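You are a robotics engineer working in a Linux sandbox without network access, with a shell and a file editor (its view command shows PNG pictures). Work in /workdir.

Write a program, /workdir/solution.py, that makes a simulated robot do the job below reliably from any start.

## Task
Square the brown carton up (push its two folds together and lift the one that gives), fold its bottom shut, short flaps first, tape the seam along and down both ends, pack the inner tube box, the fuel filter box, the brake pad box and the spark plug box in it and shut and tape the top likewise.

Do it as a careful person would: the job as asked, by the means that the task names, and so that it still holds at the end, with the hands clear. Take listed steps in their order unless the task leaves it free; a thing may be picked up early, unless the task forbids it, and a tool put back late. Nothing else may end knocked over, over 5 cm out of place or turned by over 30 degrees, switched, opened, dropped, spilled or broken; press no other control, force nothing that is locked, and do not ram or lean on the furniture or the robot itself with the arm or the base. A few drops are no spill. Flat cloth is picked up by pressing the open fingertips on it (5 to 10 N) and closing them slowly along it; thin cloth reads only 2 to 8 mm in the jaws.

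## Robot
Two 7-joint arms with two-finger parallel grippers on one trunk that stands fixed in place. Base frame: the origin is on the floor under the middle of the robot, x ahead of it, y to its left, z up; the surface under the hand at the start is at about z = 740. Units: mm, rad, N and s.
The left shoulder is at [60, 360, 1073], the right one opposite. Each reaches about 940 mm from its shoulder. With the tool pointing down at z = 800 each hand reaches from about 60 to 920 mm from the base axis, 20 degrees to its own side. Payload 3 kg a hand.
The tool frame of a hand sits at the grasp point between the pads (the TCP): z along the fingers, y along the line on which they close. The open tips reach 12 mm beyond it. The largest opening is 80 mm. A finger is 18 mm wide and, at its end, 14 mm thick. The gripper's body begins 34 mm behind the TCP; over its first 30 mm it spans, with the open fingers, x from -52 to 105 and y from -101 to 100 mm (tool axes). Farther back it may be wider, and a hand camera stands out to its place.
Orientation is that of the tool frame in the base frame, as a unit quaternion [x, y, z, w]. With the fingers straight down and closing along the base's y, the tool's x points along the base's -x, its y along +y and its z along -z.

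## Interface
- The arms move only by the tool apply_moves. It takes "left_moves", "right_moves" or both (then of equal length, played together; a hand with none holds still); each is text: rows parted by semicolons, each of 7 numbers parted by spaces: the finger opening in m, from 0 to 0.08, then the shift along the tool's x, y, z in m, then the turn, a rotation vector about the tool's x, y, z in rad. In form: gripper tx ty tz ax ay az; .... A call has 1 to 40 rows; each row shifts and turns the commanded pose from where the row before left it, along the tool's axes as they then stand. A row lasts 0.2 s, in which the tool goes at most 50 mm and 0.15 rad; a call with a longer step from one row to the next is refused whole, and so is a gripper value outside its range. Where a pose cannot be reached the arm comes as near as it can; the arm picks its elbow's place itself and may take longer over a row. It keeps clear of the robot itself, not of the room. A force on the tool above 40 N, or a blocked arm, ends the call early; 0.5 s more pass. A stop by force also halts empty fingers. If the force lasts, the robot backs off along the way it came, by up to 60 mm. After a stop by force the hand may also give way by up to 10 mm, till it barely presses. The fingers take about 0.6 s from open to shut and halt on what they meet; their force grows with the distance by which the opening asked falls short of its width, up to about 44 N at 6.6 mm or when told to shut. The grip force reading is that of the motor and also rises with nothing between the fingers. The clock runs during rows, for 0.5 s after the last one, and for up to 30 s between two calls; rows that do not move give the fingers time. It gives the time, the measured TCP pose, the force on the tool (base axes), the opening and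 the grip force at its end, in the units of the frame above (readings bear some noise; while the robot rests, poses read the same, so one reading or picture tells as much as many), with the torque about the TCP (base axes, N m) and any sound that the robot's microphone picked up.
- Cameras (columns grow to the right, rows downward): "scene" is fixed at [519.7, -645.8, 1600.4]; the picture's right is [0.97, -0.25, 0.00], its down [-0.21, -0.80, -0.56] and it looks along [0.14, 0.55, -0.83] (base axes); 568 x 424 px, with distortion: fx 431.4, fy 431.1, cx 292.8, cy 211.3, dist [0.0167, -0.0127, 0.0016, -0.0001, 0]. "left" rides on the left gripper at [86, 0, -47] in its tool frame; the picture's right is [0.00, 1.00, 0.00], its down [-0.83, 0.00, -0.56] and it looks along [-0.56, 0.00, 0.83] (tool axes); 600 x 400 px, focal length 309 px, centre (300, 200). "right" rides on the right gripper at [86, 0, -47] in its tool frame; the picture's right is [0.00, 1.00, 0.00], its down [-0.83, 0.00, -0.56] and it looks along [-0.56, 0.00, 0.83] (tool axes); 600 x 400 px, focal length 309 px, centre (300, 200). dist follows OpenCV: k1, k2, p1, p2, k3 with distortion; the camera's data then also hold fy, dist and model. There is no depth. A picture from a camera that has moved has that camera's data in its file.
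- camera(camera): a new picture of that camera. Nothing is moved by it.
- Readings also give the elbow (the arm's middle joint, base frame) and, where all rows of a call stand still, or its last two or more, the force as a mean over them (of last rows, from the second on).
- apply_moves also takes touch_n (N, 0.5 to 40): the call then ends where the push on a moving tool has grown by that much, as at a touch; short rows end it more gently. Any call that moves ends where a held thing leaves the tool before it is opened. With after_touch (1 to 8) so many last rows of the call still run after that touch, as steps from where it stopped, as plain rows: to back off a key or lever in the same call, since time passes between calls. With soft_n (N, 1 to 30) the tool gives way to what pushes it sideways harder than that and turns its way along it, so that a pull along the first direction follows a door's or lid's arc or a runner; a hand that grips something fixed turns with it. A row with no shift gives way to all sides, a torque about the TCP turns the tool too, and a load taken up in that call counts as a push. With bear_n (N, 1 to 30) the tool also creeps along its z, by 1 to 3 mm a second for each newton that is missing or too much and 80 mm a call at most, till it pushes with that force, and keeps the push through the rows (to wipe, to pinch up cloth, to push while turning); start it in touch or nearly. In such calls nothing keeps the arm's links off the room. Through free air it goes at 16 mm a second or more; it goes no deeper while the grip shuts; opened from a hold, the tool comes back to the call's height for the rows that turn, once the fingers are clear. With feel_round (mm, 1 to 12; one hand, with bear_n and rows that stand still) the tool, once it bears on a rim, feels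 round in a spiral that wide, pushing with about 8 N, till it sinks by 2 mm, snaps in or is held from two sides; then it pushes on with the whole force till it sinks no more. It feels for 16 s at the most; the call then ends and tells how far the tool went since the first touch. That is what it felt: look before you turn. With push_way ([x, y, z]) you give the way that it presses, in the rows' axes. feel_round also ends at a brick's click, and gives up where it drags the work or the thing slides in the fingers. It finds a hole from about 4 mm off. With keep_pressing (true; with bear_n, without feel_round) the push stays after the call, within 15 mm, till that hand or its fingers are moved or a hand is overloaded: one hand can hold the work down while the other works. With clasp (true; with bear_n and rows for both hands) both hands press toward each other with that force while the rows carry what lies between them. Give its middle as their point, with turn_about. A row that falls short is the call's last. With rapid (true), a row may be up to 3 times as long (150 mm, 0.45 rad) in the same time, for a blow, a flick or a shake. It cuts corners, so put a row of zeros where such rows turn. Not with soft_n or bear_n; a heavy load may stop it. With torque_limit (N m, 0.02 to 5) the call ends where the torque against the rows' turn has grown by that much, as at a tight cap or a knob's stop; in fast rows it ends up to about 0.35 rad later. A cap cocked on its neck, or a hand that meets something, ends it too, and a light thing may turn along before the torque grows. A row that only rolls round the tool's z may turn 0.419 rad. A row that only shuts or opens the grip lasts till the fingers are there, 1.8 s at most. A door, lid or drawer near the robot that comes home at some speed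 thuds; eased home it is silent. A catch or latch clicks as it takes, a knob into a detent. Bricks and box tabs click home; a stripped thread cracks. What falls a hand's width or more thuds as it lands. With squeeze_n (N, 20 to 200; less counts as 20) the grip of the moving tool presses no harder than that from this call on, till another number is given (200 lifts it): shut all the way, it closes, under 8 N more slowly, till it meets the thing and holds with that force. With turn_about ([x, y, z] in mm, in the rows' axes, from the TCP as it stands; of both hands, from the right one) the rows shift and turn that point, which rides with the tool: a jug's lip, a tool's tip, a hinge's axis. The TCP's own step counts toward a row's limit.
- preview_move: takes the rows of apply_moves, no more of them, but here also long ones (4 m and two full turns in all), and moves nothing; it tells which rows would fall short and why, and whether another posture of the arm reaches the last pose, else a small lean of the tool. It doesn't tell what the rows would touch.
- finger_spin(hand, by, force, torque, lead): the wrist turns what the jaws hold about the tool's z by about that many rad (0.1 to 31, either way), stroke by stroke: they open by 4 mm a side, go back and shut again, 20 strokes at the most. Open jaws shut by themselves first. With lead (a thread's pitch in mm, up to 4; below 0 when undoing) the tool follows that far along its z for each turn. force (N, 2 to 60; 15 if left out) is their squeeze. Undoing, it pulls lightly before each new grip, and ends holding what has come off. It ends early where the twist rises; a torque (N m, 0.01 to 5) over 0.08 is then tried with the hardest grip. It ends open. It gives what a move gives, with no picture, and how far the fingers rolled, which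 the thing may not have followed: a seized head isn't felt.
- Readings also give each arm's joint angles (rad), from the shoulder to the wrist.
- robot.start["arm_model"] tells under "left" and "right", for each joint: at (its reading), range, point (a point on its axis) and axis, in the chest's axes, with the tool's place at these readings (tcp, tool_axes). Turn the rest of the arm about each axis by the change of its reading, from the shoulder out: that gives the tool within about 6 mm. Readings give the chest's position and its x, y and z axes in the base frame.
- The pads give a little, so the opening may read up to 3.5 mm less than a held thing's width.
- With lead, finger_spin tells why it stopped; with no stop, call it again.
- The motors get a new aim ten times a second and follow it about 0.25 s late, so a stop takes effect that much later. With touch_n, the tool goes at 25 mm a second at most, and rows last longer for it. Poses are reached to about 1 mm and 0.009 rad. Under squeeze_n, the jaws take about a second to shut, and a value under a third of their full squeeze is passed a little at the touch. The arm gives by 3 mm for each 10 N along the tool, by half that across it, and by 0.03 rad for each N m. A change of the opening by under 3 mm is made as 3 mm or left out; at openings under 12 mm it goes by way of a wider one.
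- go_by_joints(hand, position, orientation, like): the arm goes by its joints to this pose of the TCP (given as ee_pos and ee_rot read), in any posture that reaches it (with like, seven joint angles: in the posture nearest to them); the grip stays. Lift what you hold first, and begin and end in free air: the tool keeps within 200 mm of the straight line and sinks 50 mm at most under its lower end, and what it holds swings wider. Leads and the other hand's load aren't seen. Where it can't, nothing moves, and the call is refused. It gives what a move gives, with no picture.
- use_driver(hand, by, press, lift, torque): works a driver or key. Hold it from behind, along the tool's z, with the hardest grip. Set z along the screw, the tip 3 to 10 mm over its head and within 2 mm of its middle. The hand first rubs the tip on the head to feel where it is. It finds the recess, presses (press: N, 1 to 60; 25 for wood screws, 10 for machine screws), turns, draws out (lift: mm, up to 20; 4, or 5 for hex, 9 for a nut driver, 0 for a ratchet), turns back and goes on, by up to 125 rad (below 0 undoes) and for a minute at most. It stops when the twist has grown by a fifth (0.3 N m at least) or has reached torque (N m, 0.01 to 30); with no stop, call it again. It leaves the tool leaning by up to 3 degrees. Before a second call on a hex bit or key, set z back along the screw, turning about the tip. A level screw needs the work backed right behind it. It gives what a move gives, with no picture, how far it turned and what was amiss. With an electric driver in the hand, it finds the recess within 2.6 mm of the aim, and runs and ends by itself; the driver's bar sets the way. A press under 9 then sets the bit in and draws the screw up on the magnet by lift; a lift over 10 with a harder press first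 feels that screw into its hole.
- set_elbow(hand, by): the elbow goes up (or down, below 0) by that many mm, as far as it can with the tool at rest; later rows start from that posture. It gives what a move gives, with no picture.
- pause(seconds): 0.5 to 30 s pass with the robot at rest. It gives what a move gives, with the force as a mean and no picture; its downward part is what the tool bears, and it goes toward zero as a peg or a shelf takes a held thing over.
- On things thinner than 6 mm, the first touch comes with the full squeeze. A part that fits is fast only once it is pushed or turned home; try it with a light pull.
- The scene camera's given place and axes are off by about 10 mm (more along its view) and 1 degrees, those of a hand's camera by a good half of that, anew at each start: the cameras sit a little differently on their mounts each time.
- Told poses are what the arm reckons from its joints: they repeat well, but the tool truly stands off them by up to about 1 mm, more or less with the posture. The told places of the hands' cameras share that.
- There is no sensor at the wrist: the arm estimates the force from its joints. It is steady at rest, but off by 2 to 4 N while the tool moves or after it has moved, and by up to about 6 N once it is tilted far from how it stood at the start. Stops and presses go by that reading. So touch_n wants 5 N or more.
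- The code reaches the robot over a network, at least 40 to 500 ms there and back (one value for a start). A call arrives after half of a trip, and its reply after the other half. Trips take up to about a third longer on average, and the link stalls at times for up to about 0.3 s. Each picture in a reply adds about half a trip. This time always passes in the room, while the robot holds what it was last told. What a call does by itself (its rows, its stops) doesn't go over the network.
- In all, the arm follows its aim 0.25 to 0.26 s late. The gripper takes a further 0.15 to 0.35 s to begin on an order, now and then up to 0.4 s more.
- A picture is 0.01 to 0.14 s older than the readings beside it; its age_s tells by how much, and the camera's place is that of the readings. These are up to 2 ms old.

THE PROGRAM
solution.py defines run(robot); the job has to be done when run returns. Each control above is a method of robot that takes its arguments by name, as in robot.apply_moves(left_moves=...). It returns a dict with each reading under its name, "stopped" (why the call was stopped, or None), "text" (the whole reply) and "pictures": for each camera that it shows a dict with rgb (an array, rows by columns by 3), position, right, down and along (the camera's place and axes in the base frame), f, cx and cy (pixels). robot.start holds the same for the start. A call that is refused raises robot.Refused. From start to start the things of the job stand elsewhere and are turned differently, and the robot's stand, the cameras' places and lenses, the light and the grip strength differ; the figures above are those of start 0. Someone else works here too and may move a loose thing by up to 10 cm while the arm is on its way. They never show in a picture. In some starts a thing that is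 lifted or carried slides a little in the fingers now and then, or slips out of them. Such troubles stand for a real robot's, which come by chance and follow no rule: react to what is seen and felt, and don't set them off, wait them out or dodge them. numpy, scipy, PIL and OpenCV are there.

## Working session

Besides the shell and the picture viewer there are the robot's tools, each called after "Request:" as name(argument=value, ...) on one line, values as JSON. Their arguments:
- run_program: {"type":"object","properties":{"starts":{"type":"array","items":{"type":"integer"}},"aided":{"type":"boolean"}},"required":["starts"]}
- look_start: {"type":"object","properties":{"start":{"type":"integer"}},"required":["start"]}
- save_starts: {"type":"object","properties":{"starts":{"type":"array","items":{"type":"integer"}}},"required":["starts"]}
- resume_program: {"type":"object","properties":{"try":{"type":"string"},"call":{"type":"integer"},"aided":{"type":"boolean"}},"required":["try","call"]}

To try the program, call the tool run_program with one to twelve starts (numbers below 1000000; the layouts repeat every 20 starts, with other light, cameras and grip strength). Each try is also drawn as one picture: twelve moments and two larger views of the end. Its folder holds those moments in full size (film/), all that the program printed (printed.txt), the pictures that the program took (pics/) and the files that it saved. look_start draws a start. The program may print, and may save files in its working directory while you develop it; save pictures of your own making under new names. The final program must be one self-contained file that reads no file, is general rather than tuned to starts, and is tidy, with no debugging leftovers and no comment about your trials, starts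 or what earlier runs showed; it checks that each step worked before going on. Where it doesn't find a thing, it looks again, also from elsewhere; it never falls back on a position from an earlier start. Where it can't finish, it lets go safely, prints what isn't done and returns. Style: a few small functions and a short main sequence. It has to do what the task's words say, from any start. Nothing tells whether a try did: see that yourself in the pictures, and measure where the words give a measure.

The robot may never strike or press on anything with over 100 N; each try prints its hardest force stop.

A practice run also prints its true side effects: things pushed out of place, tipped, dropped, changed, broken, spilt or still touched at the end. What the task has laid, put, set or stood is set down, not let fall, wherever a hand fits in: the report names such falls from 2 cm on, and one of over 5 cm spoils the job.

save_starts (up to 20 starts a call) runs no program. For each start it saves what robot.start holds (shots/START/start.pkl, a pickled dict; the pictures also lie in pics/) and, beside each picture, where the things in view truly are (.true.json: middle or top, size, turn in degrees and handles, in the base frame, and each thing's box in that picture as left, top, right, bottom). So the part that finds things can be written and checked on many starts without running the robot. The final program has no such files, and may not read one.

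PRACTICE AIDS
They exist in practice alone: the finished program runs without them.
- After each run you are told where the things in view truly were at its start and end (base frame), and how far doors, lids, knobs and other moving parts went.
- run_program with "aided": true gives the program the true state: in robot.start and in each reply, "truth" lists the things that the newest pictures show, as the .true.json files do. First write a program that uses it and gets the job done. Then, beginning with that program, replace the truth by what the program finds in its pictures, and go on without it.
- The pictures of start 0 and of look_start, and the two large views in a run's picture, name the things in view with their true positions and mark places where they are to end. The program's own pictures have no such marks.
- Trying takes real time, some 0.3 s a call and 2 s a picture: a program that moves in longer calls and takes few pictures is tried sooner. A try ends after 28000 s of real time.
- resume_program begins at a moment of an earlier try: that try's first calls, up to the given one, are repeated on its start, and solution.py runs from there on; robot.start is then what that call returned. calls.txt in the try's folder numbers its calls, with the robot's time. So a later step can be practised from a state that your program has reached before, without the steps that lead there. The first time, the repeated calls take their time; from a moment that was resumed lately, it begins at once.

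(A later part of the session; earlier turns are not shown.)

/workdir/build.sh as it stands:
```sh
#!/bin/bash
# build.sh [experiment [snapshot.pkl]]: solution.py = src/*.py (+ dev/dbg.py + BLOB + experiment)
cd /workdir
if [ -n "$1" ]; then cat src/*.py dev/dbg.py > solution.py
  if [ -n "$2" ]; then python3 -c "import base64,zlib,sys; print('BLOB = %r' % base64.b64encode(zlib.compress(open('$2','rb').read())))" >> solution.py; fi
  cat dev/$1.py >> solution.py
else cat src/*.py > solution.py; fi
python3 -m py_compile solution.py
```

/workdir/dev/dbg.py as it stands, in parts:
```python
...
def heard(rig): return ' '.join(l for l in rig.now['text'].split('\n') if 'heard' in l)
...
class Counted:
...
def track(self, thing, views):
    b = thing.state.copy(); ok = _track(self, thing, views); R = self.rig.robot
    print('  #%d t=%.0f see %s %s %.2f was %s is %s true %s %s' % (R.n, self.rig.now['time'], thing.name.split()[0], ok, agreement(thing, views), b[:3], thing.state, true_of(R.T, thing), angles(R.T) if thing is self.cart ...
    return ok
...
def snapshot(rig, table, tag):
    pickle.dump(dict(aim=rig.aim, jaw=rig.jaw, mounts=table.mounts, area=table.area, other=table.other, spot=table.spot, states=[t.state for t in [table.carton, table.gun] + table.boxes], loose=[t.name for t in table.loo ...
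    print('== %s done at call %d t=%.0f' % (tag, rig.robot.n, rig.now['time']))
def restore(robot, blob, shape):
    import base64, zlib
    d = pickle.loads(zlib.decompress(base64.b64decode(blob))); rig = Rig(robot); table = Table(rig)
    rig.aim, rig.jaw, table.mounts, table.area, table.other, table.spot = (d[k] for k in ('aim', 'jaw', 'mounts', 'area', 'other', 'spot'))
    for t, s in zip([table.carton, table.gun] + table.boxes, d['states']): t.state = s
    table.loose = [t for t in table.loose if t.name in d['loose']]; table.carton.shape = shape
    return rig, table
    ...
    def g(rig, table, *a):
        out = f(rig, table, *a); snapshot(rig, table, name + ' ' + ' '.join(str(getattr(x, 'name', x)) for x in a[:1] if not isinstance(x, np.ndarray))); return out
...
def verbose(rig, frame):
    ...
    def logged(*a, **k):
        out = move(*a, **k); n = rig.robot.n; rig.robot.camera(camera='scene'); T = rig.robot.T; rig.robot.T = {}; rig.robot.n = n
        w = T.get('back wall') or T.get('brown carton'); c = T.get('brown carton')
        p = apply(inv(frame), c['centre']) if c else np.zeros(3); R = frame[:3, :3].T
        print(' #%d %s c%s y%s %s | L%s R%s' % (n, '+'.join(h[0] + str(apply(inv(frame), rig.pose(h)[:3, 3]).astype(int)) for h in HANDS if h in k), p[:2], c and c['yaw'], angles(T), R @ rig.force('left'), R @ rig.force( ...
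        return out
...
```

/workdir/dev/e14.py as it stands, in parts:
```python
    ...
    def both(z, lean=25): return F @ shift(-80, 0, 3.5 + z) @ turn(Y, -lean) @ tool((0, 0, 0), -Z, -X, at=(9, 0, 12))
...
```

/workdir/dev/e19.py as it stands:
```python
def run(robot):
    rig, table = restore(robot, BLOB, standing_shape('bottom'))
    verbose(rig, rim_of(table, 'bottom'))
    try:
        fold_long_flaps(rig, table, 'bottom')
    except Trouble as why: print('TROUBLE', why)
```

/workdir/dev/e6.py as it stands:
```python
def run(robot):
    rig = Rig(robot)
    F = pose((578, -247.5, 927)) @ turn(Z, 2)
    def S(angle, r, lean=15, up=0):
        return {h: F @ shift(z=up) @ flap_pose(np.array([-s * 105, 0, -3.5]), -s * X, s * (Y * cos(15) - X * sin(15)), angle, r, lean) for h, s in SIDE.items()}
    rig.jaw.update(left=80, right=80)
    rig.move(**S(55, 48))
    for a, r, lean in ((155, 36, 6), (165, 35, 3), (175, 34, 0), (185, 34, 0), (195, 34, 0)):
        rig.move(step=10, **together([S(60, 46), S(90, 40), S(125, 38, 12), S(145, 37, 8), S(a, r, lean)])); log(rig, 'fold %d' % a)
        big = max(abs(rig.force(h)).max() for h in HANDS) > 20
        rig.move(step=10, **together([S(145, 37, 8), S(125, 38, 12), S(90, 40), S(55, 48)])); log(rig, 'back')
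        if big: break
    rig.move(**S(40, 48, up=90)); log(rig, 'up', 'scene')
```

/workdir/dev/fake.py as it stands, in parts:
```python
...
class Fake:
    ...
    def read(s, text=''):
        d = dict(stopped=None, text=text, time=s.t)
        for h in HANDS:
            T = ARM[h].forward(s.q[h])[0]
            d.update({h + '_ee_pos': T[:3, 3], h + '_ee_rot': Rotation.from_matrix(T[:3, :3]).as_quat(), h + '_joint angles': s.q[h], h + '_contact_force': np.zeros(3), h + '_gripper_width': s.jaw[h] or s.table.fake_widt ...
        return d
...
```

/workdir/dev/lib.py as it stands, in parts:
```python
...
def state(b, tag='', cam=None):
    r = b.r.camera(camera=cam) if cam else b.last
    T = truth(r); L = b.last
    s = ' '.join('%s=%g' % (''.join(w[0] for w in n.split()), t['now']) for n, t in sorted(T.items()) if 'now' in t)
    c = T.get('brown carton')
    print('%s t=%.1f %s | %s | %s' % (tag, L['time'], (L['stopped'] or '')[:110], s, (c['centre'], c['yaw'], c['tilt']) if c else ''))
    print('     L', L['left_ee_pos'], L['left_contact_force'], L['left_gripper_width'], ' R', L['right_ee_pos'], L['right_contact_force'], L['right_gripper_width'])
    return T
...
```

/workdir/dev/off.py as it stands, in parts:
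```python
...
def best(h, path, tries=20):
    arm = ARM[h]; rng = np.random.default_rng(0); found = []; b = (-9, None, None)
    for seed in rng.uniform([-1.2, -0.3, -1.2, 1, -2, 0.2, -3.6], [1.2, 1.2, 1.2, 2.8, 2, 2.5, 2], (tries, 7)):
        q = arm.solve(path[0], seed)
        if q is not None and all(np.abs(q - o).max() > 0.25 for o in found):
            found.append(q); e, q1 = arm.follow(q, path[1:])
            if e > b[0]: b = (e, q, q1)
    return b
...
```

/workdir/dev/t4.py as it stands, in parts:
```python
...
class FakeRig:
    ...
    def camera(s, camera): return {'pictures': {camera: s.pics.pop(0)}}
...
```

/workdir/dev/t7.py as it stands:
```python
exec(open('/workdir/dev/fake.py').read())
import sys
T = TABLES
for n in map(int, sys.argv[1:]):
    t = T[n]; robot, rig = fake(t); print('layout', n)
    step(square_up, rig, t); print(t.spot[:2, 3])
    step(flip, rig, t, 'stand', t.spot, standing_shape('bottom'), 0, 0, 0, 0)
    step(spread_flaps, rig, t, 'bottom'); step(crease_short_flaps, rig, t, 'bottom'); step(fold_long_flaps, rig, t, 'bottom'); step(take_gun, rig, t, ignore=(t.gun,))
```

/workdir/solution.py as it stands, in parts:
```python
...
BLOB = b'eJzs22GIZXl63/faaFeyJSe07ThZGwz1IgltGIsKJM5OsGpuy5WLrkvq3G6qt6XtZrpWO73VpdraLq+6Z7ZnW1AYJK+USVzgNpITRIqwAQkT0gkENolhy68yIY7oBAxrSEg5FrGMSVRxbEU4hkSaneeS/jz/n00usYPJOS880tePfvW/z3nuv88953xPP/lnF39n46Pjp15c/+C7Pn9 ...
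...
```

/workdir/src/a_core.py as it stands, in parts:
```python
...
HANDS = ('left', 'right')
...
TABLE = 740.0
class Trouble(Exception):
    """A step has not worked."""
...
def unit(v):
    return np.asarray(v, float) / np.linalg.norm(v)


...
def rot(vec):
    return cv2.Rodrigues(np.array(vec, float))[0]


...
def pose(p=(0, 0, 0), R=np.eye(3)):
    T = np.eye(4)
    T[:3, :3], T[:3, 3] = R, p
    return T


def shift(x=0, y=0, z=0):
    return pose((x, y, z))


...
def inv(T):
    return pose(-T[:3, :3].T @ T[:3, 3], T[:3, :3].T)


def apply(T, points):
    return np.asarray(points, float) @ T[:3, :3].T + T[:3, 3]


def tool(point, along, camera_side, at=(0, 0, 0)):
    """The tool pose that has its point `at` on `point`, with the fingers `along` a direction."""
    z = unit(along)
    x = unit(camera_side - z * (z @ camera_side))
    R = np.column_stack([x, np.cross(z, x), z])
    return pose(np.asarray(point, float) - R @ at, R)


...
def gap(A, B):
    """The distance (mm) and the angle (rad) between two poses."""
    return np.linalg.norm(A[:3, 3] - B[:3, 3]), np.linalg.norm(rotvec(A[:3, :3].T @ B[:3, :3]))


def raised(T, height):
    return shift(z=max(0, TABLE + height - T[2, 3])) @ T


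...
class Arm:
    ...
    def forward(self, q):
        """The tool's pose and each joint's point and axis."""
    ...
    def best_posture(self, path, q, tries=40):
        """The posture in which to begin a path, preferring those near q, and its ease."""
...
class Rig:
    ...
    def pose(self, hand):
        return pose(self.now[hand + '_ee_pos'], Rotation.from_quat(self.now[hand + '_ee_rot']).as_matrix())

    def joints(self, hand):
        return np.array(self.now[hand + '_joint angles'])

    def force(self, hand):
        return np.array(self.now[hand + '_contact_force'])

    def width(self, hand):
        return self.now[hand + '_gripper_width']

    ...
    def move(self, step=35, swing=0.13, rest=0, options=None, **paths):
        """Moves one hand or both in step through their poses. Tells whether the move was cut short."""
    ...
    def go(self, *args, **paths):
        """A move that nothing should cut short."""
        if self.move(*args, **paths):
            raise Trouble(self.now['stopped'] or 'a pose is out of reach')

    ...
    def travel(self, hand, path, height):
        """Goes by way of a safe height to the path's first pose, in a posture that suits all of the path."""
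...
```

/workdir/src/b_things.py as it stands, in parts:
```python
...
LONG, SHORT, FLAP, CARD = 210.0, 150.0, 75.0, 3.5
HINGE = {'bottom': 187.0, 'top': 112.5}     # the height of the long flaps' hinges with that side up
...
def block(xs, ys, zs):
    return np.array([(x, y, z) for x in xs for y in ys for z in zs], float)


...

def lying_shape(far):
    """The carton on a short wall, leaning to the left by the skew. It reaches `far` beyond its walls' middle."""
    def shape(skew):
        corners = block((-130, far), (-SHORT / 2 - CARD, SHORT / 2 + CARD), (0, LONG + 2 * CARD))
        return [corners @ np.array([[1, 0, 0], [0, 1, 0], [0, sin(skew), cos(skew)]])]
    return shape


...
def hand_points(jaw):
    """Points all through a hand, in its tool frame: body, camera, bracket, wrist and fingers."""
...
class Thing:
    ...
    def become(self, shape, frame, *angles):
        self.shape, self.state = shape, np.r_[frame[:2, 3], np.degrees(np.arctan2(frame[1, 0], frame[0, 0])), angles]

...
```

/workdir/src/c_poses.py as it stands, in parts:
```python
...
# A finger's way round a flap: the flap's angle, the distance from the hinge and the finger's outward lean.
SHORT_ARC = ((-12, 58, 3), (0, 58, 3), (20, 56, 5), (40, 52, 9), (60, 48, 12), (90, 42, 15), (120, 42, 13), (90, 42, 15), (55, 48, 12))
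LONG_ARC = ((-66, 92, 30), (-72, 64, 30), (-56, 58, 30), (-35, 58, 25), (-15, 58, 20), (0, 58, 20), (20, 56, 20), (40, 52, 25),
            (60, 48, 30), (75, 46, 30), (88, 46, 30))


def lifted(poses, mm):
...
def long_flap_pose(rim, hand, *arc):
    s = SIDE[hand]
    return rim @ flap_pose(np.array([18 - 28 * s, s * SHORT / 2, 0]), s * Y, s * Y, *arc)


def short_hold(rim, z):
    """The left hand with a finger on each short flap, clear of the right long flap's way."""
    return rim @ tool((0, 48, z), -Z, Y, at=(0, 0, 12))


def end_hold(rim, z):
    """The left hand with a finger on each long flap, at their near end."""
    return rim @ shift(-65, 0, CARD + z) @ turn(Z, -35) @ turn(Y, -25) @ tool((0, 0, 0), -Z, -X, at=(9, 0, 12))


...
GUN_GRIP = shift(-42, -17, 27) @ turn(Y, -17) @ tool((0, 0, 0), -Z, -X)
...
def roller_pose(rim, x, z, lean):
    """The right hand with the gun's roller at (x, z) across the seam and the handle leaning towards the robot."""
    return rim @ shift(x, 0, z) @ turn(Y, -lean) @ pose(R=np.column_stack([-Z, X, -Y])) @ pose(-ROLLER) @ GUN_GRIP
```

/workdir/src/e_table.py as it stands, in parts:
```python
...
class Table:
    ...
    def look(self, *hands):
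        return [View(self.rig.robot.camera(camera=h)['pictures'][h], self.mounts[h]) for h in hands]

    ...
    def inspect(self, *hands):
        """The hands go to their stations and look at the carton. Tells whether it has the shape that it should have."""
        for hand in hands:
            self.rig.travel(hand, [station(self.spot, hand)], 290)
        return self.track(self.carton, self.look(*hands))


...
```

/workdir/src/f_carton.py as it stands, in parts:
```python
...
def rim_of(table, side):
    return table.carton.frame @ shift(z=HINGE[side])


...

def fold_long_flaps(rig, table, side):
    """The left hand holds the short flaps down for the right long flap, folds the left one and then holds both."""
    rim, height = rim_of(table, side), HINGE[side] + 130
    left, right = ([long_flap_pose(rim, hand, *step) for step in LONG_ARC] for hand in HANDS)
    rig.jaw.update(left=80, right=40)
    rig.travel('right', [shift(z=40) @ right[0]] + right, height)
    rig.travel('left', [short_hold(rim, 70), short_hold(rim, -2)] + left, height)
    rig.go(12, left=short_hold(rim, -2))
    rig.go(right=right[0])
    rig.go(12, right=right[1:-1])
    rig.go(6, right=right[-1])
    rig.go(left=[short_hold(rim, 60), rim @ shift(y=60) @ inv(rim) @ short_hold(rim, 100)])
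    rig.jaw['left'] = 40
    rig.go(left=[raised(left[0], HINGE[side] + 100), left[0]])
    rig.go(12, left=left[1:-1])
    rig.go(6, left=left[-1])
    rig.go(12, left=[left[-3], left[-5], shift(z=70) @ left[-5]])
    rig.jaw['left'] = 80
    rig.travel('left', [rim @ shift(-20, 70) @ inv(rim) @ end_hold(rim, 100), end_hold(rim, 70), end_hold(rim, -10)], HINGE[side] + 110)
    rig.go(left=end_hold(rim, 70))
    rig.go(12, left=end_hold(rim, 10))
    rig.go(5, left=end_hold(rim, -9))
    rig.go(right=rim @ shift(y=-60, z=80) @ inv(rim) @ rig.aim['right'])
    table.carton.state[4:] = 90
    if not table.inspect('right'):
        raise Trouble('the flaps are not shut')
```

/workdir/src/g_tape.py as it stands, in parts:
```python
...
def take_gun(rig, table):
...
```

Request:
resume_program(try="064_start38", call=67, aided=true)

```text
start 38: the program ran to its end; ended at 161 s after 14 calls; force stops 0; side effects: pc carton back bottom is still touched; picture: runs/065_start38/film.png
truly, at the start (base frame, mm): brown carton middle [615.0, -247.0, 742.0], turned -108.0 degrees; inner tube box middle [657.0, -48.0, 762.0], turned 0.0 degrees; brown carton inside top [568.0, -231.0, 818.0], turned -108.0 degrees; fuel filter box middle [575.0, 87.0, 760.0], turned -90.0 degrees; brake pad box middle [457.0, 29.0, 751.0], turned -13.0 degrees; spark plug box middle [536.0, -63.0, 753.0], turned -166.0 degrees; brown carton back bottom flap middle [479.0, -360.0, 751.0], turned to 0.0 degrees (shut 90.0, open 0.0); brown carton back wall middle [568.0, -389.0, 751.0], turned to 178.0 degrees (shut 90.0, open 0.0); brown carton right bottom flap middle [473.0, -390.0, 744.0], turned to -0.0 degrees (shut 90.0, open 0.0); brown carton back top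 flap middle [657.0, -418.0, 751.0], turned to 0.0 degrees (shut 90.0, open 0.0); brown carton front bottom flap middle [526.0, -217.0, 742.0], turned to 0.0 degrees (shut 90.0, open 0.0); brown carton left bottom flap middle [539.0, -190.0, 748.0], turned to 0.0 degrees (shut 90.0, open 0.0); brown carton left wall middle [624.0, -218.0, 748.0], turned to 2.0 degrees (shut 90.0, open 0.0); blue tape gun middle [602.0, -592.0, 769.0], turned -2.0 degrees; brown carton front top flap middle [704.0, -276.0, 742.0], turned to 0.0 degrees (shut 90.0, open 0.0); brown carton left top flap middle [710.0, -246.0, 748.0], turned to 0.0 degrees (shut 90.0, open 0.0)
truly, at the end (base frame, mm): brown carton middle [489.0, -160.0, 871.0], turned -157.0 degrees; inner tube box middle [657.0, -48.0, 762.0], turned 0.0 degrees; brown carton inside top [518.0, -231.0, 921.0], turned -157.0 degrees; fuel filter box middle [575.0, 87.0, 760.0], turned -90.0 degrees; brake pad box middle [457.0, 29.0, 751.0], turned -13.0 degrees; spark plug box middle [536.0, -63.0, 753.0], turned -166.0 degrees; brown carton back bottom flap middle [527.0, -269.0, 933.0], turned to 81.6 degrees (shut 90.0, open 0.0); brown carton left bottom flap middle [578.0, -204.0, 924.0], turned to 88.8 degrees (shut 90.0, open 0.0); brown carton front bottom flap middle [477.0, -131.0, 949.0], turned to -55.1 degrees (shut 90.0, open 0.0); brown carton right bottom flap middle [453.0, -260.0, 924.0], turned to 89.5 degrees (shut 90.0, open 0.0); brown carton back wall middle [542.0, -304.0, 871.0], turned to 92.5 degrees (shut 90.0, open 0.0); brown carton left wall middle [614.0, -191.0, 871.0], turned to 87.5 degrees (shut 90.0, open 0.0); brown carton right wall middle [417.0, -273.0, 871.0], turned to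 87.5 degrees (shut 90.0, open 0.0); brown carton left top flap middle [614.0, -191.0, 781.0], turned to 0.0 degrees (shut 90.0, open 0.0); brown carton front top flap middle [490.0, -162.0, 778.0], turned to 3.7 degrees (shut 90.0, open 0.0); brown carton right top flap middle [417.0, -273.0, 782.0], turned to 0.0 degrees (shut 90.0, open 0.0)
truly, parts that move: brown carton back bottom flap turns from 90 (shut) to 0 (open) degrees: 0 at the start, -55.5 to 81.6 on the way, 81.6 at the end; brown carton back wall turns from 90 (shut) to 0 (open) degrees: 178 at the start, 92.5 to 178 on the way, 92.5 at the end; brown carton right bottom flap turns from 90 (shut) to 0 (open) degrees: -0 at the start, -0 to 90 on the way, 89.5 at the end; brown carton back top flap turns from 90 (shut) to 0 (open) degrees: 0 at the start, -0.4 to 1.4 on the way, -0 at the end; brown carton front bottom flap turns from 90 (shut) to 0 (open) degrees: 0 at the start, -55.2 to 0 on the way, -55.1 at the end; brown carton left bottom flap turns from 90 (shut) to 0 (open) degrees: 0 at the start, 0 to 90 on the way, 88.8 at the end; brown carton left wall turns from 90 (shut) to 0 (open) degrees: 2 at the start, 2 to 87.5 on the way, 87.5 at the end; brown carton front top flap turns from 90 (shut) to 0 (open) degrees: 0 at the start, 0 to 3.7 on the way, 3.7 at the end
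 #1 r[  46 -168   69] c[ 4.2 78.4] y-158.0 bbf=-55 fbf=-55 lbf=52 lw=87 rbf=55 | L[0.2 0.4 1.2] R[ 1.4 -2.2 -0.4]
 #2 l[ 0 48 81] c[ 4.2 78.4] y-158.0 bbf=-55 fbf=-55 lbf=52 lw=87 rbf=55 | L[-1.9 -1.1  0.4] R[-1.3 -2.2 -0.8]
 #3 l[ 0 47 17] c[17.9 74.9] y-159.0 bbf=-55 fbf=-55 lbf=82 lw=85 rbf=82 | L[-0.4  1.5 17.1] R[-1.2 -2.2 -0.7]
 #4 r[  46 -168   28] c[17.6 79.3] y-158.0 bbf=-55 fbf=-55 ftf=2 lbf=90 lw=87 rbf=89 | L[ 0.4 -0.6  5.7] R[-0.  -1.4 -1.3]
 #5 r[ 46 -37  30] c[17.9 80.3] y-157.0 bbf=69 fbf=-55 ftf=3 lbf=90 lw=87 rbf=90 | L[1.2 3.5 4. ] R[-1.5 -4.9  6.1]
 #6 r[ 47 -33  22] c[17.4 81.6] y-157.0 bbf=82 fbf=-55 ftf=3 lbf=90 lw=88 rbf=90 | L[0.6 5.2 5. ] R[-1.2 -5.6  5.8]
   #7 t=160 left hand out of reach, approached as far as the arm can: row 2 (row 2: the arm would meet the other arm; short by 18.0 mm and 0.0 rad)
 #7 l[ 0 48 52] c[17.8 82.5] y-157.0 bbf=82 fbf=-55 ftf=4 lbf=89 lw=88 rbf=90 | L[-0.5  0.6  1.2] R[ 0.1 -3.5  5.1]
TROUBLE a pose is out of reach
```

```bash
cd /workdir && cut -c1-200 runs/052*/printed.txt | sed -n '1,60p' | awk 'NR<12 || NR>19'; cat dev/e7.py | cut -c1-220 | head -40; grep -n "162\|165\|170" dev/e6.py | cut -c1-260
```

```text
      travel left ease 0.52 best -9.00 None
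      travel right ease 0.65 best -9.00 None
beside t=418 | btf=-56 fbf=90 ftf=-55 lbf=90 lw=88 rbf=90 | [ 551 -138  797] y-2 t90 FL [-2.  -0.7  1.4] FR [ 0.3 -1.   0.6]
fold t=422 | bbf=90 btf=-56 fbf=90 lbf=90 ltf=105 lw=88 rbf=90 rtf=107 | [ 544 -139  797] y0 t90 FL [-1.3 -2.3  6.3] FR [ 1.1 -1.3  6.7]
back t=424 | btf=-56 fbf=90 ftf=-55 lbf=90 ltf=52 lw=88 rbf=90 rtf=54 | [ 544 -139  797] y0 t90 FL [-0.6 -0.4  1. ] FR [ 0.6 -1.3  1.8]
      travel right ease 0.71 best -9.00 None
hold 45 t=428 | btf=-56 fbf=90 ftf=-55 lbf=90 ltf=53 lw=88 rbf=90 rtf=54 | [ 544 -139  797] y0 t90 FL [ 0.2 -2.1  1.3] FR [-0.1  0.9  1.8]
hold 25 t=429 | bbf=90 btf=-56 fbf=90 ftf=-55 ltf=68 lw=88 rbf=90 rtf=63 | [ 535 -138  797] y1 t90 FL [ 0.2 -1.8  4.3] FR [0.  0.9 1.8]
hold 10 t=430 | bbf=90 btf=-56 fbf=90 ftf=-55 ltf=80 lw=88 rbf=90 rtf=76 | [ 535 -138  797] y1 t90 FL [-0.6  0.   3.8] FR [-0.1  0.9  1.9]
hold 3 t=431 | bbf=90 btf=-56 fbf=90 ftf=-55 ltf=86 lw=88 rbf=90 rtf=84 | [ 535 -138  797] y1 t90 FL [ 0.2 -0.4  4.6] FR [0.  0.8 1.9]
hold 0 t=432 | bbf=90 btf=-56 fbf=90 ftf=-55 ltf=88 lw=88 rbf=90 rtf=87 | [ 535 -138  797] y1 t90 FL [-1.7 -0.2  5. ] FR [0.  0.7 1.9]
right 7 t=442 | bbf=90 btf=38 fbf=90 ftf=-55 ltf=89 lw=88 rbf=90 rtf=89 | [ 535 -138  797] y1 t90 FL [-1.3 -2.   4. ] FR [-0.9 -0.8  4.2]
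right 8 t=443 | bbf=90 btf=57 fbf=90 ftf=-55 ltf=89 lw=88 rbf=90 rtf=89 | [ 535 -138  797] y1 t90 FL [-1.5 -1.6  4.7] FR [-1.9  0.7  5.7]
right 9 t=443 | bbf=90 btf=77 fbf=90 ftf=-55 ltf=89 lw=88 rbf=90 rtf=89 | [ 535 -138  797] y1 t90 FL [-0.8 -2.7  3.6] FR [-1.1  2.7  9.9]
right 10 t=444 stopped in row 1 (right hand): the force on the tool passed | bbf=90 btf=86 fbf=90 ftf=-55 ltf=89 lw=88 rbf=90 rtf=90 | [ 535 -138  797] y1 t90 FL [-1.2 -1.9  2. ] FR [-2.4  0.3  7.6]
left off t=446 | bbf=90 btf=87 fbf=90 ftf=-55 ltf=89 lw=88 rbf=90 rtf=90 | [ 535 -138  797] y1 t90 FL [-1.8 -0.7  0.3] FR [-2.1 -1.   6.9]
      travel left ease 0.81 best -9.00 None
left 0 t=450 | bbf=90 btf=87 fbf=90 ftf=-55 ltf=89 lw=88 rbf=90 rtf=90 | [ 535 -138  797] y1 t90 FL [-1.1 -1.1  1.3] FR [-2.2 -0.5  7.5]
left 1 t=451 | bbf=90 btf=87 fbf=90 ftf=-55 ltf=89 lw=88 rbf=90 rtf=90 | [ 535 -138  797] y1 t90 FL [-0.1 -1.9 -1.2] FR [-1.8 -0.3  7. ]
left 2 t=452 | bbf=90 btf=87 fbf=90 ftf=-49 ltf=89 lw=88 rbf=90 rtf=90 | [ 535 -138  797] y1 t90 FL [ 0.8  1.1 -0.2] FR [-1.7 -0.1  7.1]
left 3 t=453 | bbf=90 btf=87 fbf=90 ftf=-32 ltf=89 lw=88 rbf=90 rtf=90 | [ 535 -138  797] y1 t90 FL [ 0.   0.1 -2.9] FR [-1.4  0.2  7.1]
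left 4 t=454 | bbf=90 btf=87 fbf=90 ftf=-15 ltf=89 lw=88 rbf=90 rtf=90 | [ 535 -138  797] y1 t90 FL [ 0.1  1.9 -1.1] FR [-1.2  0.   7.1]
left 5 t=455 | bbf=90 btf=87 fbf=90 ltf=89 lw=88 rbf=90 rtf=90 | [ 535 -138  797] y1 t90 FL [ 1.4  1.3 -0.7] FR [-2.4 -1.1  6.5]
left 6 t=456 | bbf=90 btf=87 fbf=90 ftf=20 ltf=89 lw=88 rbf=90 rtf=90 | [ 535 -138  797] y1 t90 FL [ 0.3  0.3 -0.6] FR [-1.6  0.2  7.3]
left 7 t=457 | bbf=90 btf=87 fbf=90 ftf=38 ltf=89 lw=88 rbf=90 rtf=90 | [ 535 -138  797] y1 t90 FL [-0.7  0.4  3.6] FR [-2.  -0.8  7.2]
left 8 t=458 | bbf=90 btf=87 fbf=90 ftf=56 ltf=89 lw=88 rbf=90 rtf=90 | [ 535 -138  797] y1 t90 FL [ 0.9 -1.4  4.1] FR [-1.3 -0.7  6.8]
left 9 t=459 | bbf=90 btf=87 fbf=90 ftf=72 ltf=89 lw=88 rbf=90 rtf=90 | [ 535 -138  797] y1 t90 FL [ 2.3 -3.4  7.5] FR [-1.3 -0.3  7.1]
left 10 t=460 stopped in row 1 (left hand): the force on the tool passed i| bbf=90 btf=84 fbf=90 ftf=86 ltf=90 lw=88 rbf=90 rtf=90 | [ 535 -138  797] y1 t90 FL [-0.2  1.2  5.3] FR [ 0.2 -0.2  5.9]
left 11 t=461 | bbf=90 btf=83 fbf=90 ftf=62 ltf=89 lw=88 rbf=90 rtf=90 | [ 535 -138  797] y1 t90 FL [ 1.1 -0.8  3. ] FR [-0.5 -0.3  7. ]
left 12 t=462 | bbf=90 btf=83 fbf=90 ftf=34 ltf=89 lw=88 rbf=90 rtf=90 | [ 535 -138  797] y1 t90 FL [ 0.6 -1.2 -1.2] FR [-0.4  0.7  6.2]
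both 45 t=468 | bbf=90 btf=84 fbf=90 ftf=38 ltf=89 lw=88 rbf=90 rtf=90 | [ 535 -138  797] y1 t90 FL [ 0.  -0.3  1.5] FR [ 0.3 -0.4  5.9]
both 20 t=470 | bbf=90 btf=84 ftf=60 lbf=90 ltf=89 lw=88 rbf=90 rtf=90 | [ 535 -138  797] y1 t90 FL [-0.4 -1.1  4.5] FR [ 0.4 -0.9  5.9]
both 5 t=470 | bbf=90 btf=84 ftf=80 lbf=90 ltf=89 lw=88 rbf=90 rtf=90 | [ 535 -138  797] y1 t90 FL [-0.4 -2.   7.2] FR [ 0.6 -0.7  5.6]
both 0 t=471 | bbf=90 btf=85 ftf=84 lbf=90 ltf=90 lw=88 rbf=90 rtf=90 | [ 535 -138  797] y1 t90 FL [-2.3 -1.3 11. ] FR [0.8 0.1 3.9]
both -5 t=472 | bbf=90 btf=89 ftf=89 lbf=90 ltf=90 lw=88 rbf=90 rtf=90 | [ 535 -138  797] y1 t90 FL [-2.2 -1.6 14.9] FR [-1.1  0.2  2.3]
both -10 t=473 | bbf=90 btf=90 ftf=90 lbf=90 ltf=90 lw=88 rbf=90 rtf=90 | [ 535 -138  797] y1 t90 FL [-2.6  1.  21.3] FR [-1.1  0.2  2.4]
right off t=474 | bbf=90 btf=90 fbf=90 ftf=90 lbf=90 ltf=90 lw=88 rbf=90 rtf=90 | [ 535 -138  797] y1 t90 FL [-2.5  0.8 21.2] FR [-0.8  2.   1.2]
GRIP = shift(-42, -17, -2) @ tool((0, 0, 0), -Z, -X)
HELD = shift(-42, -17, -2) @ turn(Y, -18.5) @ tool((0, 0, 0), -Z, -X)
def gun_pose(F, x, z, psi):
    return F @ shift(x, 0, z) @ turn(Y, -psi) @ pose(R=np.column_stack([-Z, X, -Y])) @ shift(-141.5, 50.5, 0) @ HELD
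def run(robot):
    rig = Rig(robot)
    F = pose((582, -248, 927)) @ turn(Z, 2)
    def S(angle, r, lean=35, up=0):
        return {h: F @ shift(z=up) @ flap_pose(np.array([0, s * 75, 0]), s * Y, -X, angle, r, lean) for h, s in SIDE.items()}
    A = ((-15, 60, 10), (0, 60, 10), (20, 56, 15), (40, 52, 20), (60, 48, 30), (75, 44, 35), (90, 42, 35), (96, 42, 35), (104, 42, 35))
    arc = [S(*a) for a in A]
    rig.jaw.update(left=80, right=80)
    rig.move(**{h: shift(z=90) @ rig.aim[h] for h in HANDS})
    rig.move(left=shift(y=160, z=20) @ rig.aim['left'], right=shift(y=-160, z=20) @ rig.aim['right'])
    for h in HANDS: rig.travel(h, [S(*A[0], up=50)[h]] + [a[h] for a in arc], TABLE + 320)
    rig.move(**arc[0]); log(rig, 'beside', 'scene')
    for a, p in zip(A[1:], arc[1:]):
        if rig.move(step=10, **p): break
        log(rig, 'fold %d' % a[0])
        if max(abs(rig.force(h)).max() for h in HANDS) > 22: break
    rig.move(step=15, **together([S(75, 44, 35), S(40, 52, 25), S(25, 56, 20), S(25, 56, 20, 50)])); log(rig, 'released')
    gun = pose((673, -565, 769)) @ turn(Z, 20)
    rig.jaw['right'] = 60
    rig.travel('right', [shift(z=60) @ gun @ GRIP, gun @ GRIP], TABLE + 300)
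    rig.move(right=shift(z=40) @ gun @ GRIP); rig.move(step=15, right=gun @ GRIP)
    rig.grip(right=0); print(rig.width('right'), rig.now['right_grasp_force'])
    rig.move(step=15, right=shift(z=80) @ gun @ GRIP); log(rig, 'lifted')
    def hold(z, lean=25): return F @ shift(-80, 0, 3.5 + z) @ turn(Y, -lean) @ tool((0, 0, 0), -Z, -X, at=(9, 0, 12))
    rig.travel('left', [hold(70), hold(0)], TABLE + 300)
    for z in (45, 20, 5, 0, -3):
        rig.move(step=12, left=hold(z)); log(rig, 'hold %d' % z)
    way = [gun_pose(F, 150, -45, 5), gun_pose(F, 120, 15, 10), gun_pose(F, -120, 15, 25), gun_pose(F, -120, -50, 48), gun_pose(F, -125, -50, 28)]
    rig.move(right=raised(rig.aim['right'], TABLE + 330))
    rig.travel('right', [shift(y=-100) @ way[0]] + way, TABLE + 330)
    rig.move(right=[shift(y=-100) @ way[0], way[0]]); T = log(rig, 'gun at start', 'scene'); print(T.get('blue tape gun'), (way[0] @ inv(HELD))[:3])
    robot.camera(camera='left')
8:    for a, r, lean in ((155, 36, 6), (165, 35, 3), (175, 34, 0), (185, 34, 0), (195, 34, 0)):
```

```bash
cd /workdir && python3 - <<'EOF'
p='src/f_carton.py'; s=open(p).read()
a=s.index('def fold_long_flaps'); 
s=s[:a]+'''def fold_long_flaps(rig, table, side):
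    """The left hand holds the short flaps down for the right long flap, folds the left one and then holds both."""
    rim, height = rim_of(table, side), HINGE[side] + 120
    left, right = ([long_flap_pose(rim, hand, *step) for step in LONG_ARC] for hand in HANDS)
    ends = [end_hold(rim, z, y) for y, z in END_ARC]
    rig.jaw.update(left=80, right=40)
    rig.travel('right', [shift(z=40) @ right[0]] + right, height)
    rig.travel('left', [short_hold(rim, 60), short_hold(rim, -2)] + left, height)
    for z, rig.jaw['left'] in ((24, 80), (12, 73), (-2, 66)):
        rig.go(10, left=short_hold(rim, z))
    rig.go(right=right[0])
    rig.go(12, right=right[1:-1])
    rig.go(6, right=right[-1])
    rig.go(left=[short_hold(rim, z, y) for y, z in ((52, 16), (88, 50), (120, 100))])
    rig.jaw['left'] = 40
    rig.go(left=[raised(left[0], HINGE[side] + 100), left[0]])
    rig.go(12, left=left[1:-1] + [left[-3], left[-5], shift(z=70) @ left[-5]])
    rig.jaw['left'] = 80
    rig.travel('left', ends, height)
    rig.go(left=ends[1])
    rig.go(8, left=ends[2:])
    rig.go(right=rim @ shift(y=-60, z=80) @ inv(rim) @ rig.aim['right'])
    table.carton.state[4:] = 90
    if not table.inspect('right'):
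        raise Trouble('the flaps are not shut')
'''
open(p,'w').write(s)
p='src/c_poses.py'; s=open(p).read()
s=s.replace('''def short_hold(rim, z):''','''def short_hold(rim, z, y=48):''').replace("tool((0, 48, z), -Z, Y", "tool((0, y, z), -Z, Y")
s=s.replace("def end_hold(rim, z):", "def end_hold(rim, z, y=0):").replace("shift(-65, 0, CARD + z)", "shift(-62, y, CARD + z)")
s=s.replace("(120, 42, 13)", "(130, 42, 13)")
s=s.replace('''(75, 46, 30), (88, 46, 30))
''','''(75, 46, 30), (88, 46, 30))
END_ARC = ((40, 100), (40, 42), (22, 35), (7, 21), (2, 10), (0, 0), (0, -9))      # the y and z of end_hold
''')
open(p,'w').write(s)
EOF
cat >> dev/dbg.py <<'EOF'
def apart(rig):
    def skeleton(h):
        T, P, A = rig.arm[h].forward(rig.joints(h)); seg = lambda a, b: np.linspace(a, b, 14); H = hand_points(rig.width(h))
        return {'upper': (seg(P[1], P[3]), 60), 'fore': (seg(P[3], P[5]), 55), 'wrist': (np.vstack([seg(P[5], apply(T, (0, 0, -210))), seg(apply(T, (0, 0, -240)), apply(T, (0, 0, -105)))]), 48), 'hand': (apply(T, H[H[:, 2] > -105]), 0)}
    L, R = skeleton('left'), skeleton('right')
    return ' '.join('%s%s%d' % (a[0], b[0], d) for d, a, b in sorted((cKDTree(a).query(b)[0].min() - ra - rb, na, nb) for na, (a, ra) in L.items() for nb, (b, rb) in R.items())[:2] if d < 80)
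EOF
sed -i "s/R @ rig.force('left'), R @ rig.force('right')))/R @ rig.force('left'), R @ rig.force('right')), apart(rig))/" dev/dbg.py
sed -i "s/^    verbose(rig, rim_of(table, 'bottom'))/    crease_short_flaps(rig, table, 'bottom'); verbose(rig, rim_of(table, 'bottom'))/" dev/e19.py
sed -n 55,59p runs/064_start38/calls.txt; python3 dev/t7.py 18 11 13 | grep -v "square\|flip"; ./build.sh e19 runs/064_start38/snap_9.pkl
```

```text
55 120.6 s apply_moves
56 122.6 s apply_moves
57 122.8 s camera
58 123.1 s camera
59 125.8 s apply_moves
layout 18
[ 500.   -241.19]
  !! spread_flaps bottom        t=115 ease (0.62, 'r41') near (42, 'hand', 'hand', 39) room (25, 'l38') hops 0
  !! crease_short_flaps bottom  t=136 ease (0.08, 'r47') near (34, 'hand', 'hand', 48) room (25, 'l45') hops 1
  !! fold_long_flaps bottom     t=176 ease (0.47, 'l69') near (7, 'hand', 'hand', 69) room (25, 'l55') hops 1
     take_gun                   t=187 ease (0.64, 'r74') near (98, 'hand', 'fore', 74) room (25, 'r72') hops 0
layout 11
[ 490.   -248.38]
  !! spread_flaps bottom        t=121 ease (0.55, 'l36') near (42, 'hand', 'hand', 39) room (25, 'l36') hops 1
  !! crease_short_flaps bottom  t=142 ease (0.06, 'r47') near (34, 'hand', 'hand', 48) room (25, 'l45') hops 1
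  !! fold_long_flaps bottom     t=182 ease (0.42, 'l69') near (7, 'hand', 'hand', 69) room (25, 'l55') hops 1
     take_gun                   t=192 ease (0.96, 'r74') near (115, 'wrist', 'upper', 74) room (25, 'r72') hops 0
layout 13
[ 600.   -153.25]
  !! spread_flaps bottom        t=113 ease (0.72, 'l41') near (42, 'hand', 'hand', 37) room (25, 'l36') hops 0
  !! crease_short_flaps bottom  t=130 ease (0.17, 'l43') near (34, 'hand', 'hand', 46) room (16, 'l45') hops 0
  !! fold_long_flaps bottom     t=167 ease (0.65, 'l63') near (7, 'hand', 'hand', 63) room (25, 'l51') hops 0
     take_gun                   t=177 ease (0.54, 'r68') near (105, 'hand', 'fore', 68) room (25, 'r66') hops 0
```

Request:
resume_program(try="064_start38", call=56, aided=true)

```text
start 38: the program ran to its end; ended at 185 s after 44 calls; force stops 0; side effects: pc carton back bottom is still touched; pc carton front bottom is still touched; picture: runs/066_start38/film.png
truly, at the start (base frame, mm): brown carton middle [615.0, -247.0, 742.0], turned -108.0 degrees; inner tube box middle [657.0, -48.0, 762.0], turned 0.0 degrees; brown carton inside top [568.0, -231.0, 818.0], turned -108.0 degrees; fuel filter box middle [575.0, 87.0, 760.0], turned -90.0 degrees; brake pad box middle [457.0, 29.0, 751.0], turned -13.0 degrees; spark plug box middle [536.0, -63.0, 753.0], turned -166.0 degrees; brown carton back bottom flap middle [479.0, -360.0, 751.0], turned to 0.0 degrees (shut 90.0, open 0.0); brown carton back wall middle [568.0, -389.0, 751.0], turned to 178.0 degrees (shut 90.0, open 0.0); brown carton right bottom flap middle [473.0, -390.0, 744.0], turned to -0.0 degrees (shut 90.0, open 0.0); brown carton back top flap middle [657.0, -418.0, 751.0],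 turned to 0.0 degrees (shut 90.0, open 0.0); brown carton front bottom flap middle [526.0, -217.0, 742.0], turned to 0.0 degrees (shut 90.0, open 0.0); brown carton left bottom flap middle [539.0, -190.0, 748.0], turned to 0.0 degrees (shut 90.0, open 0.0); brown carton left wall middle [624.0, -218.0, 748.0], turned to 2.0 degrees (shut 90.0, open 0.0); blue tape gun middle [602.0, -592.0, 769.0], turned -2.0 degrees; brown carton front top flap middle [704.0, -276.0, 742.0], turned to 0.0 degrees (shut 90.0, open 0.0); brown carton left top flap middle [710.0, -246.0, 748.0], turned to 0.0 degrees (shut 90.0, open 0.0)
truly, at the end (base frame, mm): brown carton middle [482.0, -165.0, 871.0], turned -155.0 degrees; inner tube box middle [657.0, -48.0, 762.0], turned 0.0 degrees; brown carton inside top [514.0, -234.0, 921.0], turned -155.0 degrees; fuel filter box middle [575.0, 87.0, 760.0], turned -90.0 degrees; brake pad box middle [457.0, 29.0, 751.0], turned -13.0 degrees; spark plug box middle [536.0, -63.0, 753.0], turned -166.0 degrees; brown carton right bottom flap middle [449.0, -266.0, 923.0], turned to 89.7 degrees (shut 90.0, open 0.0); brown carton back bottom flap middle [524.0, -272.0, 927.0], turned to 90.0 degrees (shut 90.0, open 0.0); brown carton right wall middle [414.0, -280.0, 871.0], turned to 87.4 degrees (shut 90.0, open 0.0); brown carton front bottom flap middle [498.0, -199.0, 927.0], turned to 90.0 degrees (shut 90.0, open 0.0); brown carton back wall middle [540.0, -307.0, 871.0], turned to 92.6 degrees (shut 90.0, open 0.0); brown carton left bottom flap middle [573.0, -206.0, 923.0], turned to 89.7 degrees (shut 90.0, open 0.0); brown carton right top flap middle [414.0, -280.0, 782.0], turned to 0.0 degrees (shut 90.0, open 0.0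); brown carton left wall middle [608.0, -191.0, 871.0], turned to 87.4 degrees (shut 90.0, open 0.0); brown carton back top flap middle [539.0, -305.0, 778.0], turned to 2.6 degrees (shut 90.0, open 0.0); brown carton front top flap middle [482.0, -164.0, 778.0], turned to -0.8 degrees (shut 90.0, open 0.0)
truly, parts that move: brown carton back bottom flap turns from 90 (shut) to 0 (open) degrees: 0 at the start, -55.5 to 90 on the way, 90 at the end; brown carton back wall turns from 90 (shut) to 0 (open) degrees: 178 at the start, 92.5 to 178 on the way, 92.6 at the end; brown carton right bottom flap turns from 90 (shut) to 0 (open) degrees: -0 at the start, -0 to 89.7 on the way, 89.7 at the end; brown carton back top flap turns from 90 (shut) to 0 (open) degrees: 0 at the start, -0.4 to 2.6 on the way, 2.6 at the end; brown carton front bottom flap turns from 90 (shut) to 0 (open) degrees: 0 at the start, -55.2 to 90 on the way, 90 at the end; brown carton left bottom flap turns from 90 (shut) to 0 (open) degrees: 0 at the start, 0 to 89.7 on the way, 89.7 at the end; brown carton left wall turns from 90 (shut) to 0 (open) degrees: 2 at the start, 2 to 87.5 on the way, 87.4 at the end; brown carton front top flap turns from 90 (shut) to 0 (open) degrees: 0 at the start, -0.8 to 3.4 on the way, -0.8 at the end
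  #11 t=142 see carton True 0.84 was [ 503.2 -243.4   21.8] is [ 504.2 -242.5   22.8    3.1   66.2  -53.5  -56. ] true [ 504.5 -242.  -157. ] bbf=-55 fbf=-55 lbf=58 lw=87 rbf=60
== crease_short_flaps bottom done at call 11 t=142
 #12 r[  45 -167   68] c[ 4. 77.] y-157.0 bbf=-55 fbf=-55 lbf=58 lw=87 rbf=60 | L[0.3 1.6 1.7] R[ 1.2 -2.3 -0.6] 
 #13 l[ 0 46 71] c[ 4. 77.] y-157.0 bbf=-55 fbf=-55 lbf=58 lw=87 rbf=60 | L[-1.8 -1.3  1.3] R[-1.1 -3.2 -0.6] 
 #14 l[ 0 47 36] c[ 9.9 75.6] y-158.0 bbf=-55 fbf=-55 lbf=70 lw=85 rbf=66 | L[-1.5  0.6  1.7] R[-1.2 -3.2 -0.6] 
 #15 l[ 0 47 24] c[11.2 76.1] y-158.0 bbf=-55 fbf=-55 lbf=79 lw=85 rbf=77 | L[-0.2  0.9  4. ] R[-1.1 -3.2 -0.6] 
 #16 l[ 0 48 10] c[10.2 78.7] y-157.0 bbf=-55 fbf=-55 ftf=2 lbf=89 lw=87 rbf=89 | L[0.5 0.4 4.1] R[-1.2 -3.2 -0.6] 
 #17 r[  45 -167   28] c[10.2 78.7] y-157.0 bbf=-55 fbf=-55 ftf=2 lbf=89 lw=87 rbf=89 | L[0.3 0.7 4.3] R[-0.6 -1.7  0.5] 
 #18 r[ 45 -36  30] c[ 9.5 82.2] y-155.0 bbf=68 fbf=-55 ftf=2 lbf=89 lw=88 rbf=89 | L[2.  2.2 4.6] R[-1.3 -4.4  4.5] hh14 wh22
 #19 r[ 45 -32  21] c[ 9.9 83.2] y-155.0 bbf=82 fbf=-55 ftf=3 lbf=90 lw=88 rbf=90 | L[1.9 3.  5.2] R[-1.7 -5.9  5.6] hh12 wh22
 #20 l[  0 119 111] c[ 9.  83.6] y-156.0 bbf=82 fbf=-55 ftf=3 lbf=89 lw=88 rbf=90 | L[1.3 0.2 0.4] R[-1.4 -4.8  4.8] 
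 #21 l[ -9 167  28] c[ 9.  83.6] y-156.0 bbf=82 fbf=-55 ftf=3 lbf=89 lw=88 rbf=90 | L[ 0.1 -1.8  1.1] R[-1.1 -3.8  4.3] 
 #22 l[ -9  71 132] c[ 9.9 83.2] y-156.0 bbf=83 fbf=12 ftf=2 lbf=89 lw=87 rbf=90 | L[ 2.4  2.1 -0.5] R[ 0.5 -3.6  3.2] hh78
 #23 l[-59  38 117] c[10.3 84.1] y-156.0 bbf=83 fbf=12 ftf=2 lbf=89 lw=87 rbf=90 | L[-0.1 -0.9  1.1] R[ 0.5 -3.6  3.7] hf41 hh47
 #24 l[-59  38  59] c[10.3 84.1] y-156.0 bbf=83 fbf=22 ftf=2 lbf=89 lw=87 rbf=90 | L[-0.1  0.8  0.8] R[-0.4 -4.2  4.2] hh30 hf73
 #25 l[-59  -2  16] c[10.  80.9] y-155.0 bbf=90 btf=2 fbf=90 lbf=90 lw=87 rbf=90 | L[ 2.   0.1 12.4] R[ 0.1 -2.2 -0.9] hh10 wh35
 #26 r[ 45 -91 100] c[ 9.6 80. ] y-155.0 bbf=90 btf=3 fbf=90 lbf=90 lw=87 rbf=90 | L[ 2.5 -1.2 11.3] R[-0.9 -1.7 -1. ] hh72 wh75
 #27 r[ -15 -247  102] c[ 9.6 80. ] y-155.0 bbf=90 btf=3 fbf=90 lbf=90 lw=87 rbf=90 | L[ 2.   0.  12.3] R[-0.5 -2.4 -0.1] 
  #28 t=184 see carton True 0.86 was [ 504.2 -242.5   22.8] is [ 504.3 -235.8   24.9   -1.7   90.   726.4  -38.2] true [ 511.  -235.5 -155. ] bbf=90 btf=3 fbf=90 lbf=90 lw=87 rbf=90
== fold_long_flaps bottom done at call 28 t=184
```

```bash
cd /workdir && python3 - <<'EOF'
p='src/b_things.py'; s=open(p).read()
s=s.replace('''def lying_shape(far):''','''def shut_shape(side):
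    """The standing carton with its upper flaps shut."""
    return lambda: [block((-LONG / 2 - CARD, LONG / 2 + CARD), (-SHORT / 2 - CARD, SHORT / 2 + CARD), (0, HINGE[side] + 2))]


def lying_shape(far):''')
open(p,'w').write(s)
p='src/f_carton.py'; s=open(p).read()
s=s.replace("    table.carton.state[4:] = 90\n", "    table.carton.become(shut_shape(side), table.carton.frame)\n")
open(p,'w').write(s)
EOF
cat >> dev/dbg.py <<'EOF'
def peek(rig, hand, eye, target, height=300, side=None):
    along = unit(np.subtract(target, eye)); best = None
    for a in range(0, 360, 30):
        up = unit(np.cross(along, Z)); R0 = np.column_stack([up, np.cross(along, up), along]) @ rot(np.radians(a) * Z)
        M = pose((86, 0, -47), np.column_stack([(0, 1, 0), unit((-0.83, 0, -0.56)), unit((-0.56, 0, 0.83))]))
        T = pose(eye, R0) @ inv(M)
        if T[2, 2] < -0.3 and apply(T, hand_points(80))[:, 2].min() > TABLE + 90:
            e = rig.arm[hand].best_posture([T], rig.joints(hand), 6)[1] - 0.3 * gap(T, rig.aim[hand])[1]
            if best is None or e > best[0]: best = e, T
    rig.travel(hand, [best[1]], height); rig.robot.camera(camera=hand)
def gun_log(rig, rim, tag):
    h = heard(rig); rig.robot.T = {}; n = rig.robot.n; rig.robot.camera(camera='scene'); rig.robot.n = n; T = rig.robot.T; g = T.get('blue tape gun'); s = ''
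    if g:
        N = rig.pose('right') @ inv(GUN_GRIP); v = apply(inv(N), g['handles'][0]) - apply(inv(N), g['centre'])
        s = 'tw %.1f piv %.1f c%s' % (np.degrees(np.arctan2(-v[1], -v[0]) - np.arctan2(18.3, 92.9)), np.degrees(np.arctan2(v[2], -v[0])), apply(inv(N), g['centre']))
    c = T.get('brown carton')
    print(tag, s, 'w%.1f' % rig.width('right'), rim[:3, :3].T @ rig.force('right'), ' '.join('%.0f' % t['now'] for n, t in sorted(T.items()) if n in ('back bottom flap', 'front bottom flap', 'back top flap', 'front top flap')), apply(inv(rim), c['centre'])[:2] if c else '', h[6:40], apart(rig))
EOF
cat > dev/e19.py <<'EOF'
def run(robot):
    rig, table = restore(robot, BLOB, shut_shape('bottom'))
    table.carton.state = np.array([504.2, -242.5, 22.8]); table.track(table.carton, table.look('right'))
    take_gun(rig, table); rim = rim_of(table, 'bottom'); print(rig.now['right_grasp_force'])
    way = [roller_pose(rim, *a) for a in ((150, -58, 4), (120, 15, 4), (-120, 15, 2), (-120, -50, 52), (-125, -50, 38))]
    rig.travel('right', [rim @ shift(y=-100) @ inv(rim) @ way[0]] + way, 300)
    rig.go(right=way[0]); gun_log(rig, rim, 'start'); snapshot(rig, table, 'at wall')
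    def G(x, z, psi, step=8): rig.move(step, right=roller_pose(rim, x, z, psi)); gun_log(rig, rim, '%d %d %d' % (x, z, psi))
    for x, z in ((128, -58), (122, -58), (116, -58), (110, -58), (110, -45), (110, -30), (110, -4), (108, 6), (100, 11), (80, 11), (50, 11)): G(x, z, 6 if x > 100 else 0)
EOF
sed -n '96,$p' runs/066_start38/calls.txt; ./build.sh e19 runs/066_start38/snap_28.pkl
```

```text
96 182.2 s apply_moves
97 182.4 s camera
98 184.5 s apply_moves
99 184.7 s camera
100 185.0 s camera
```

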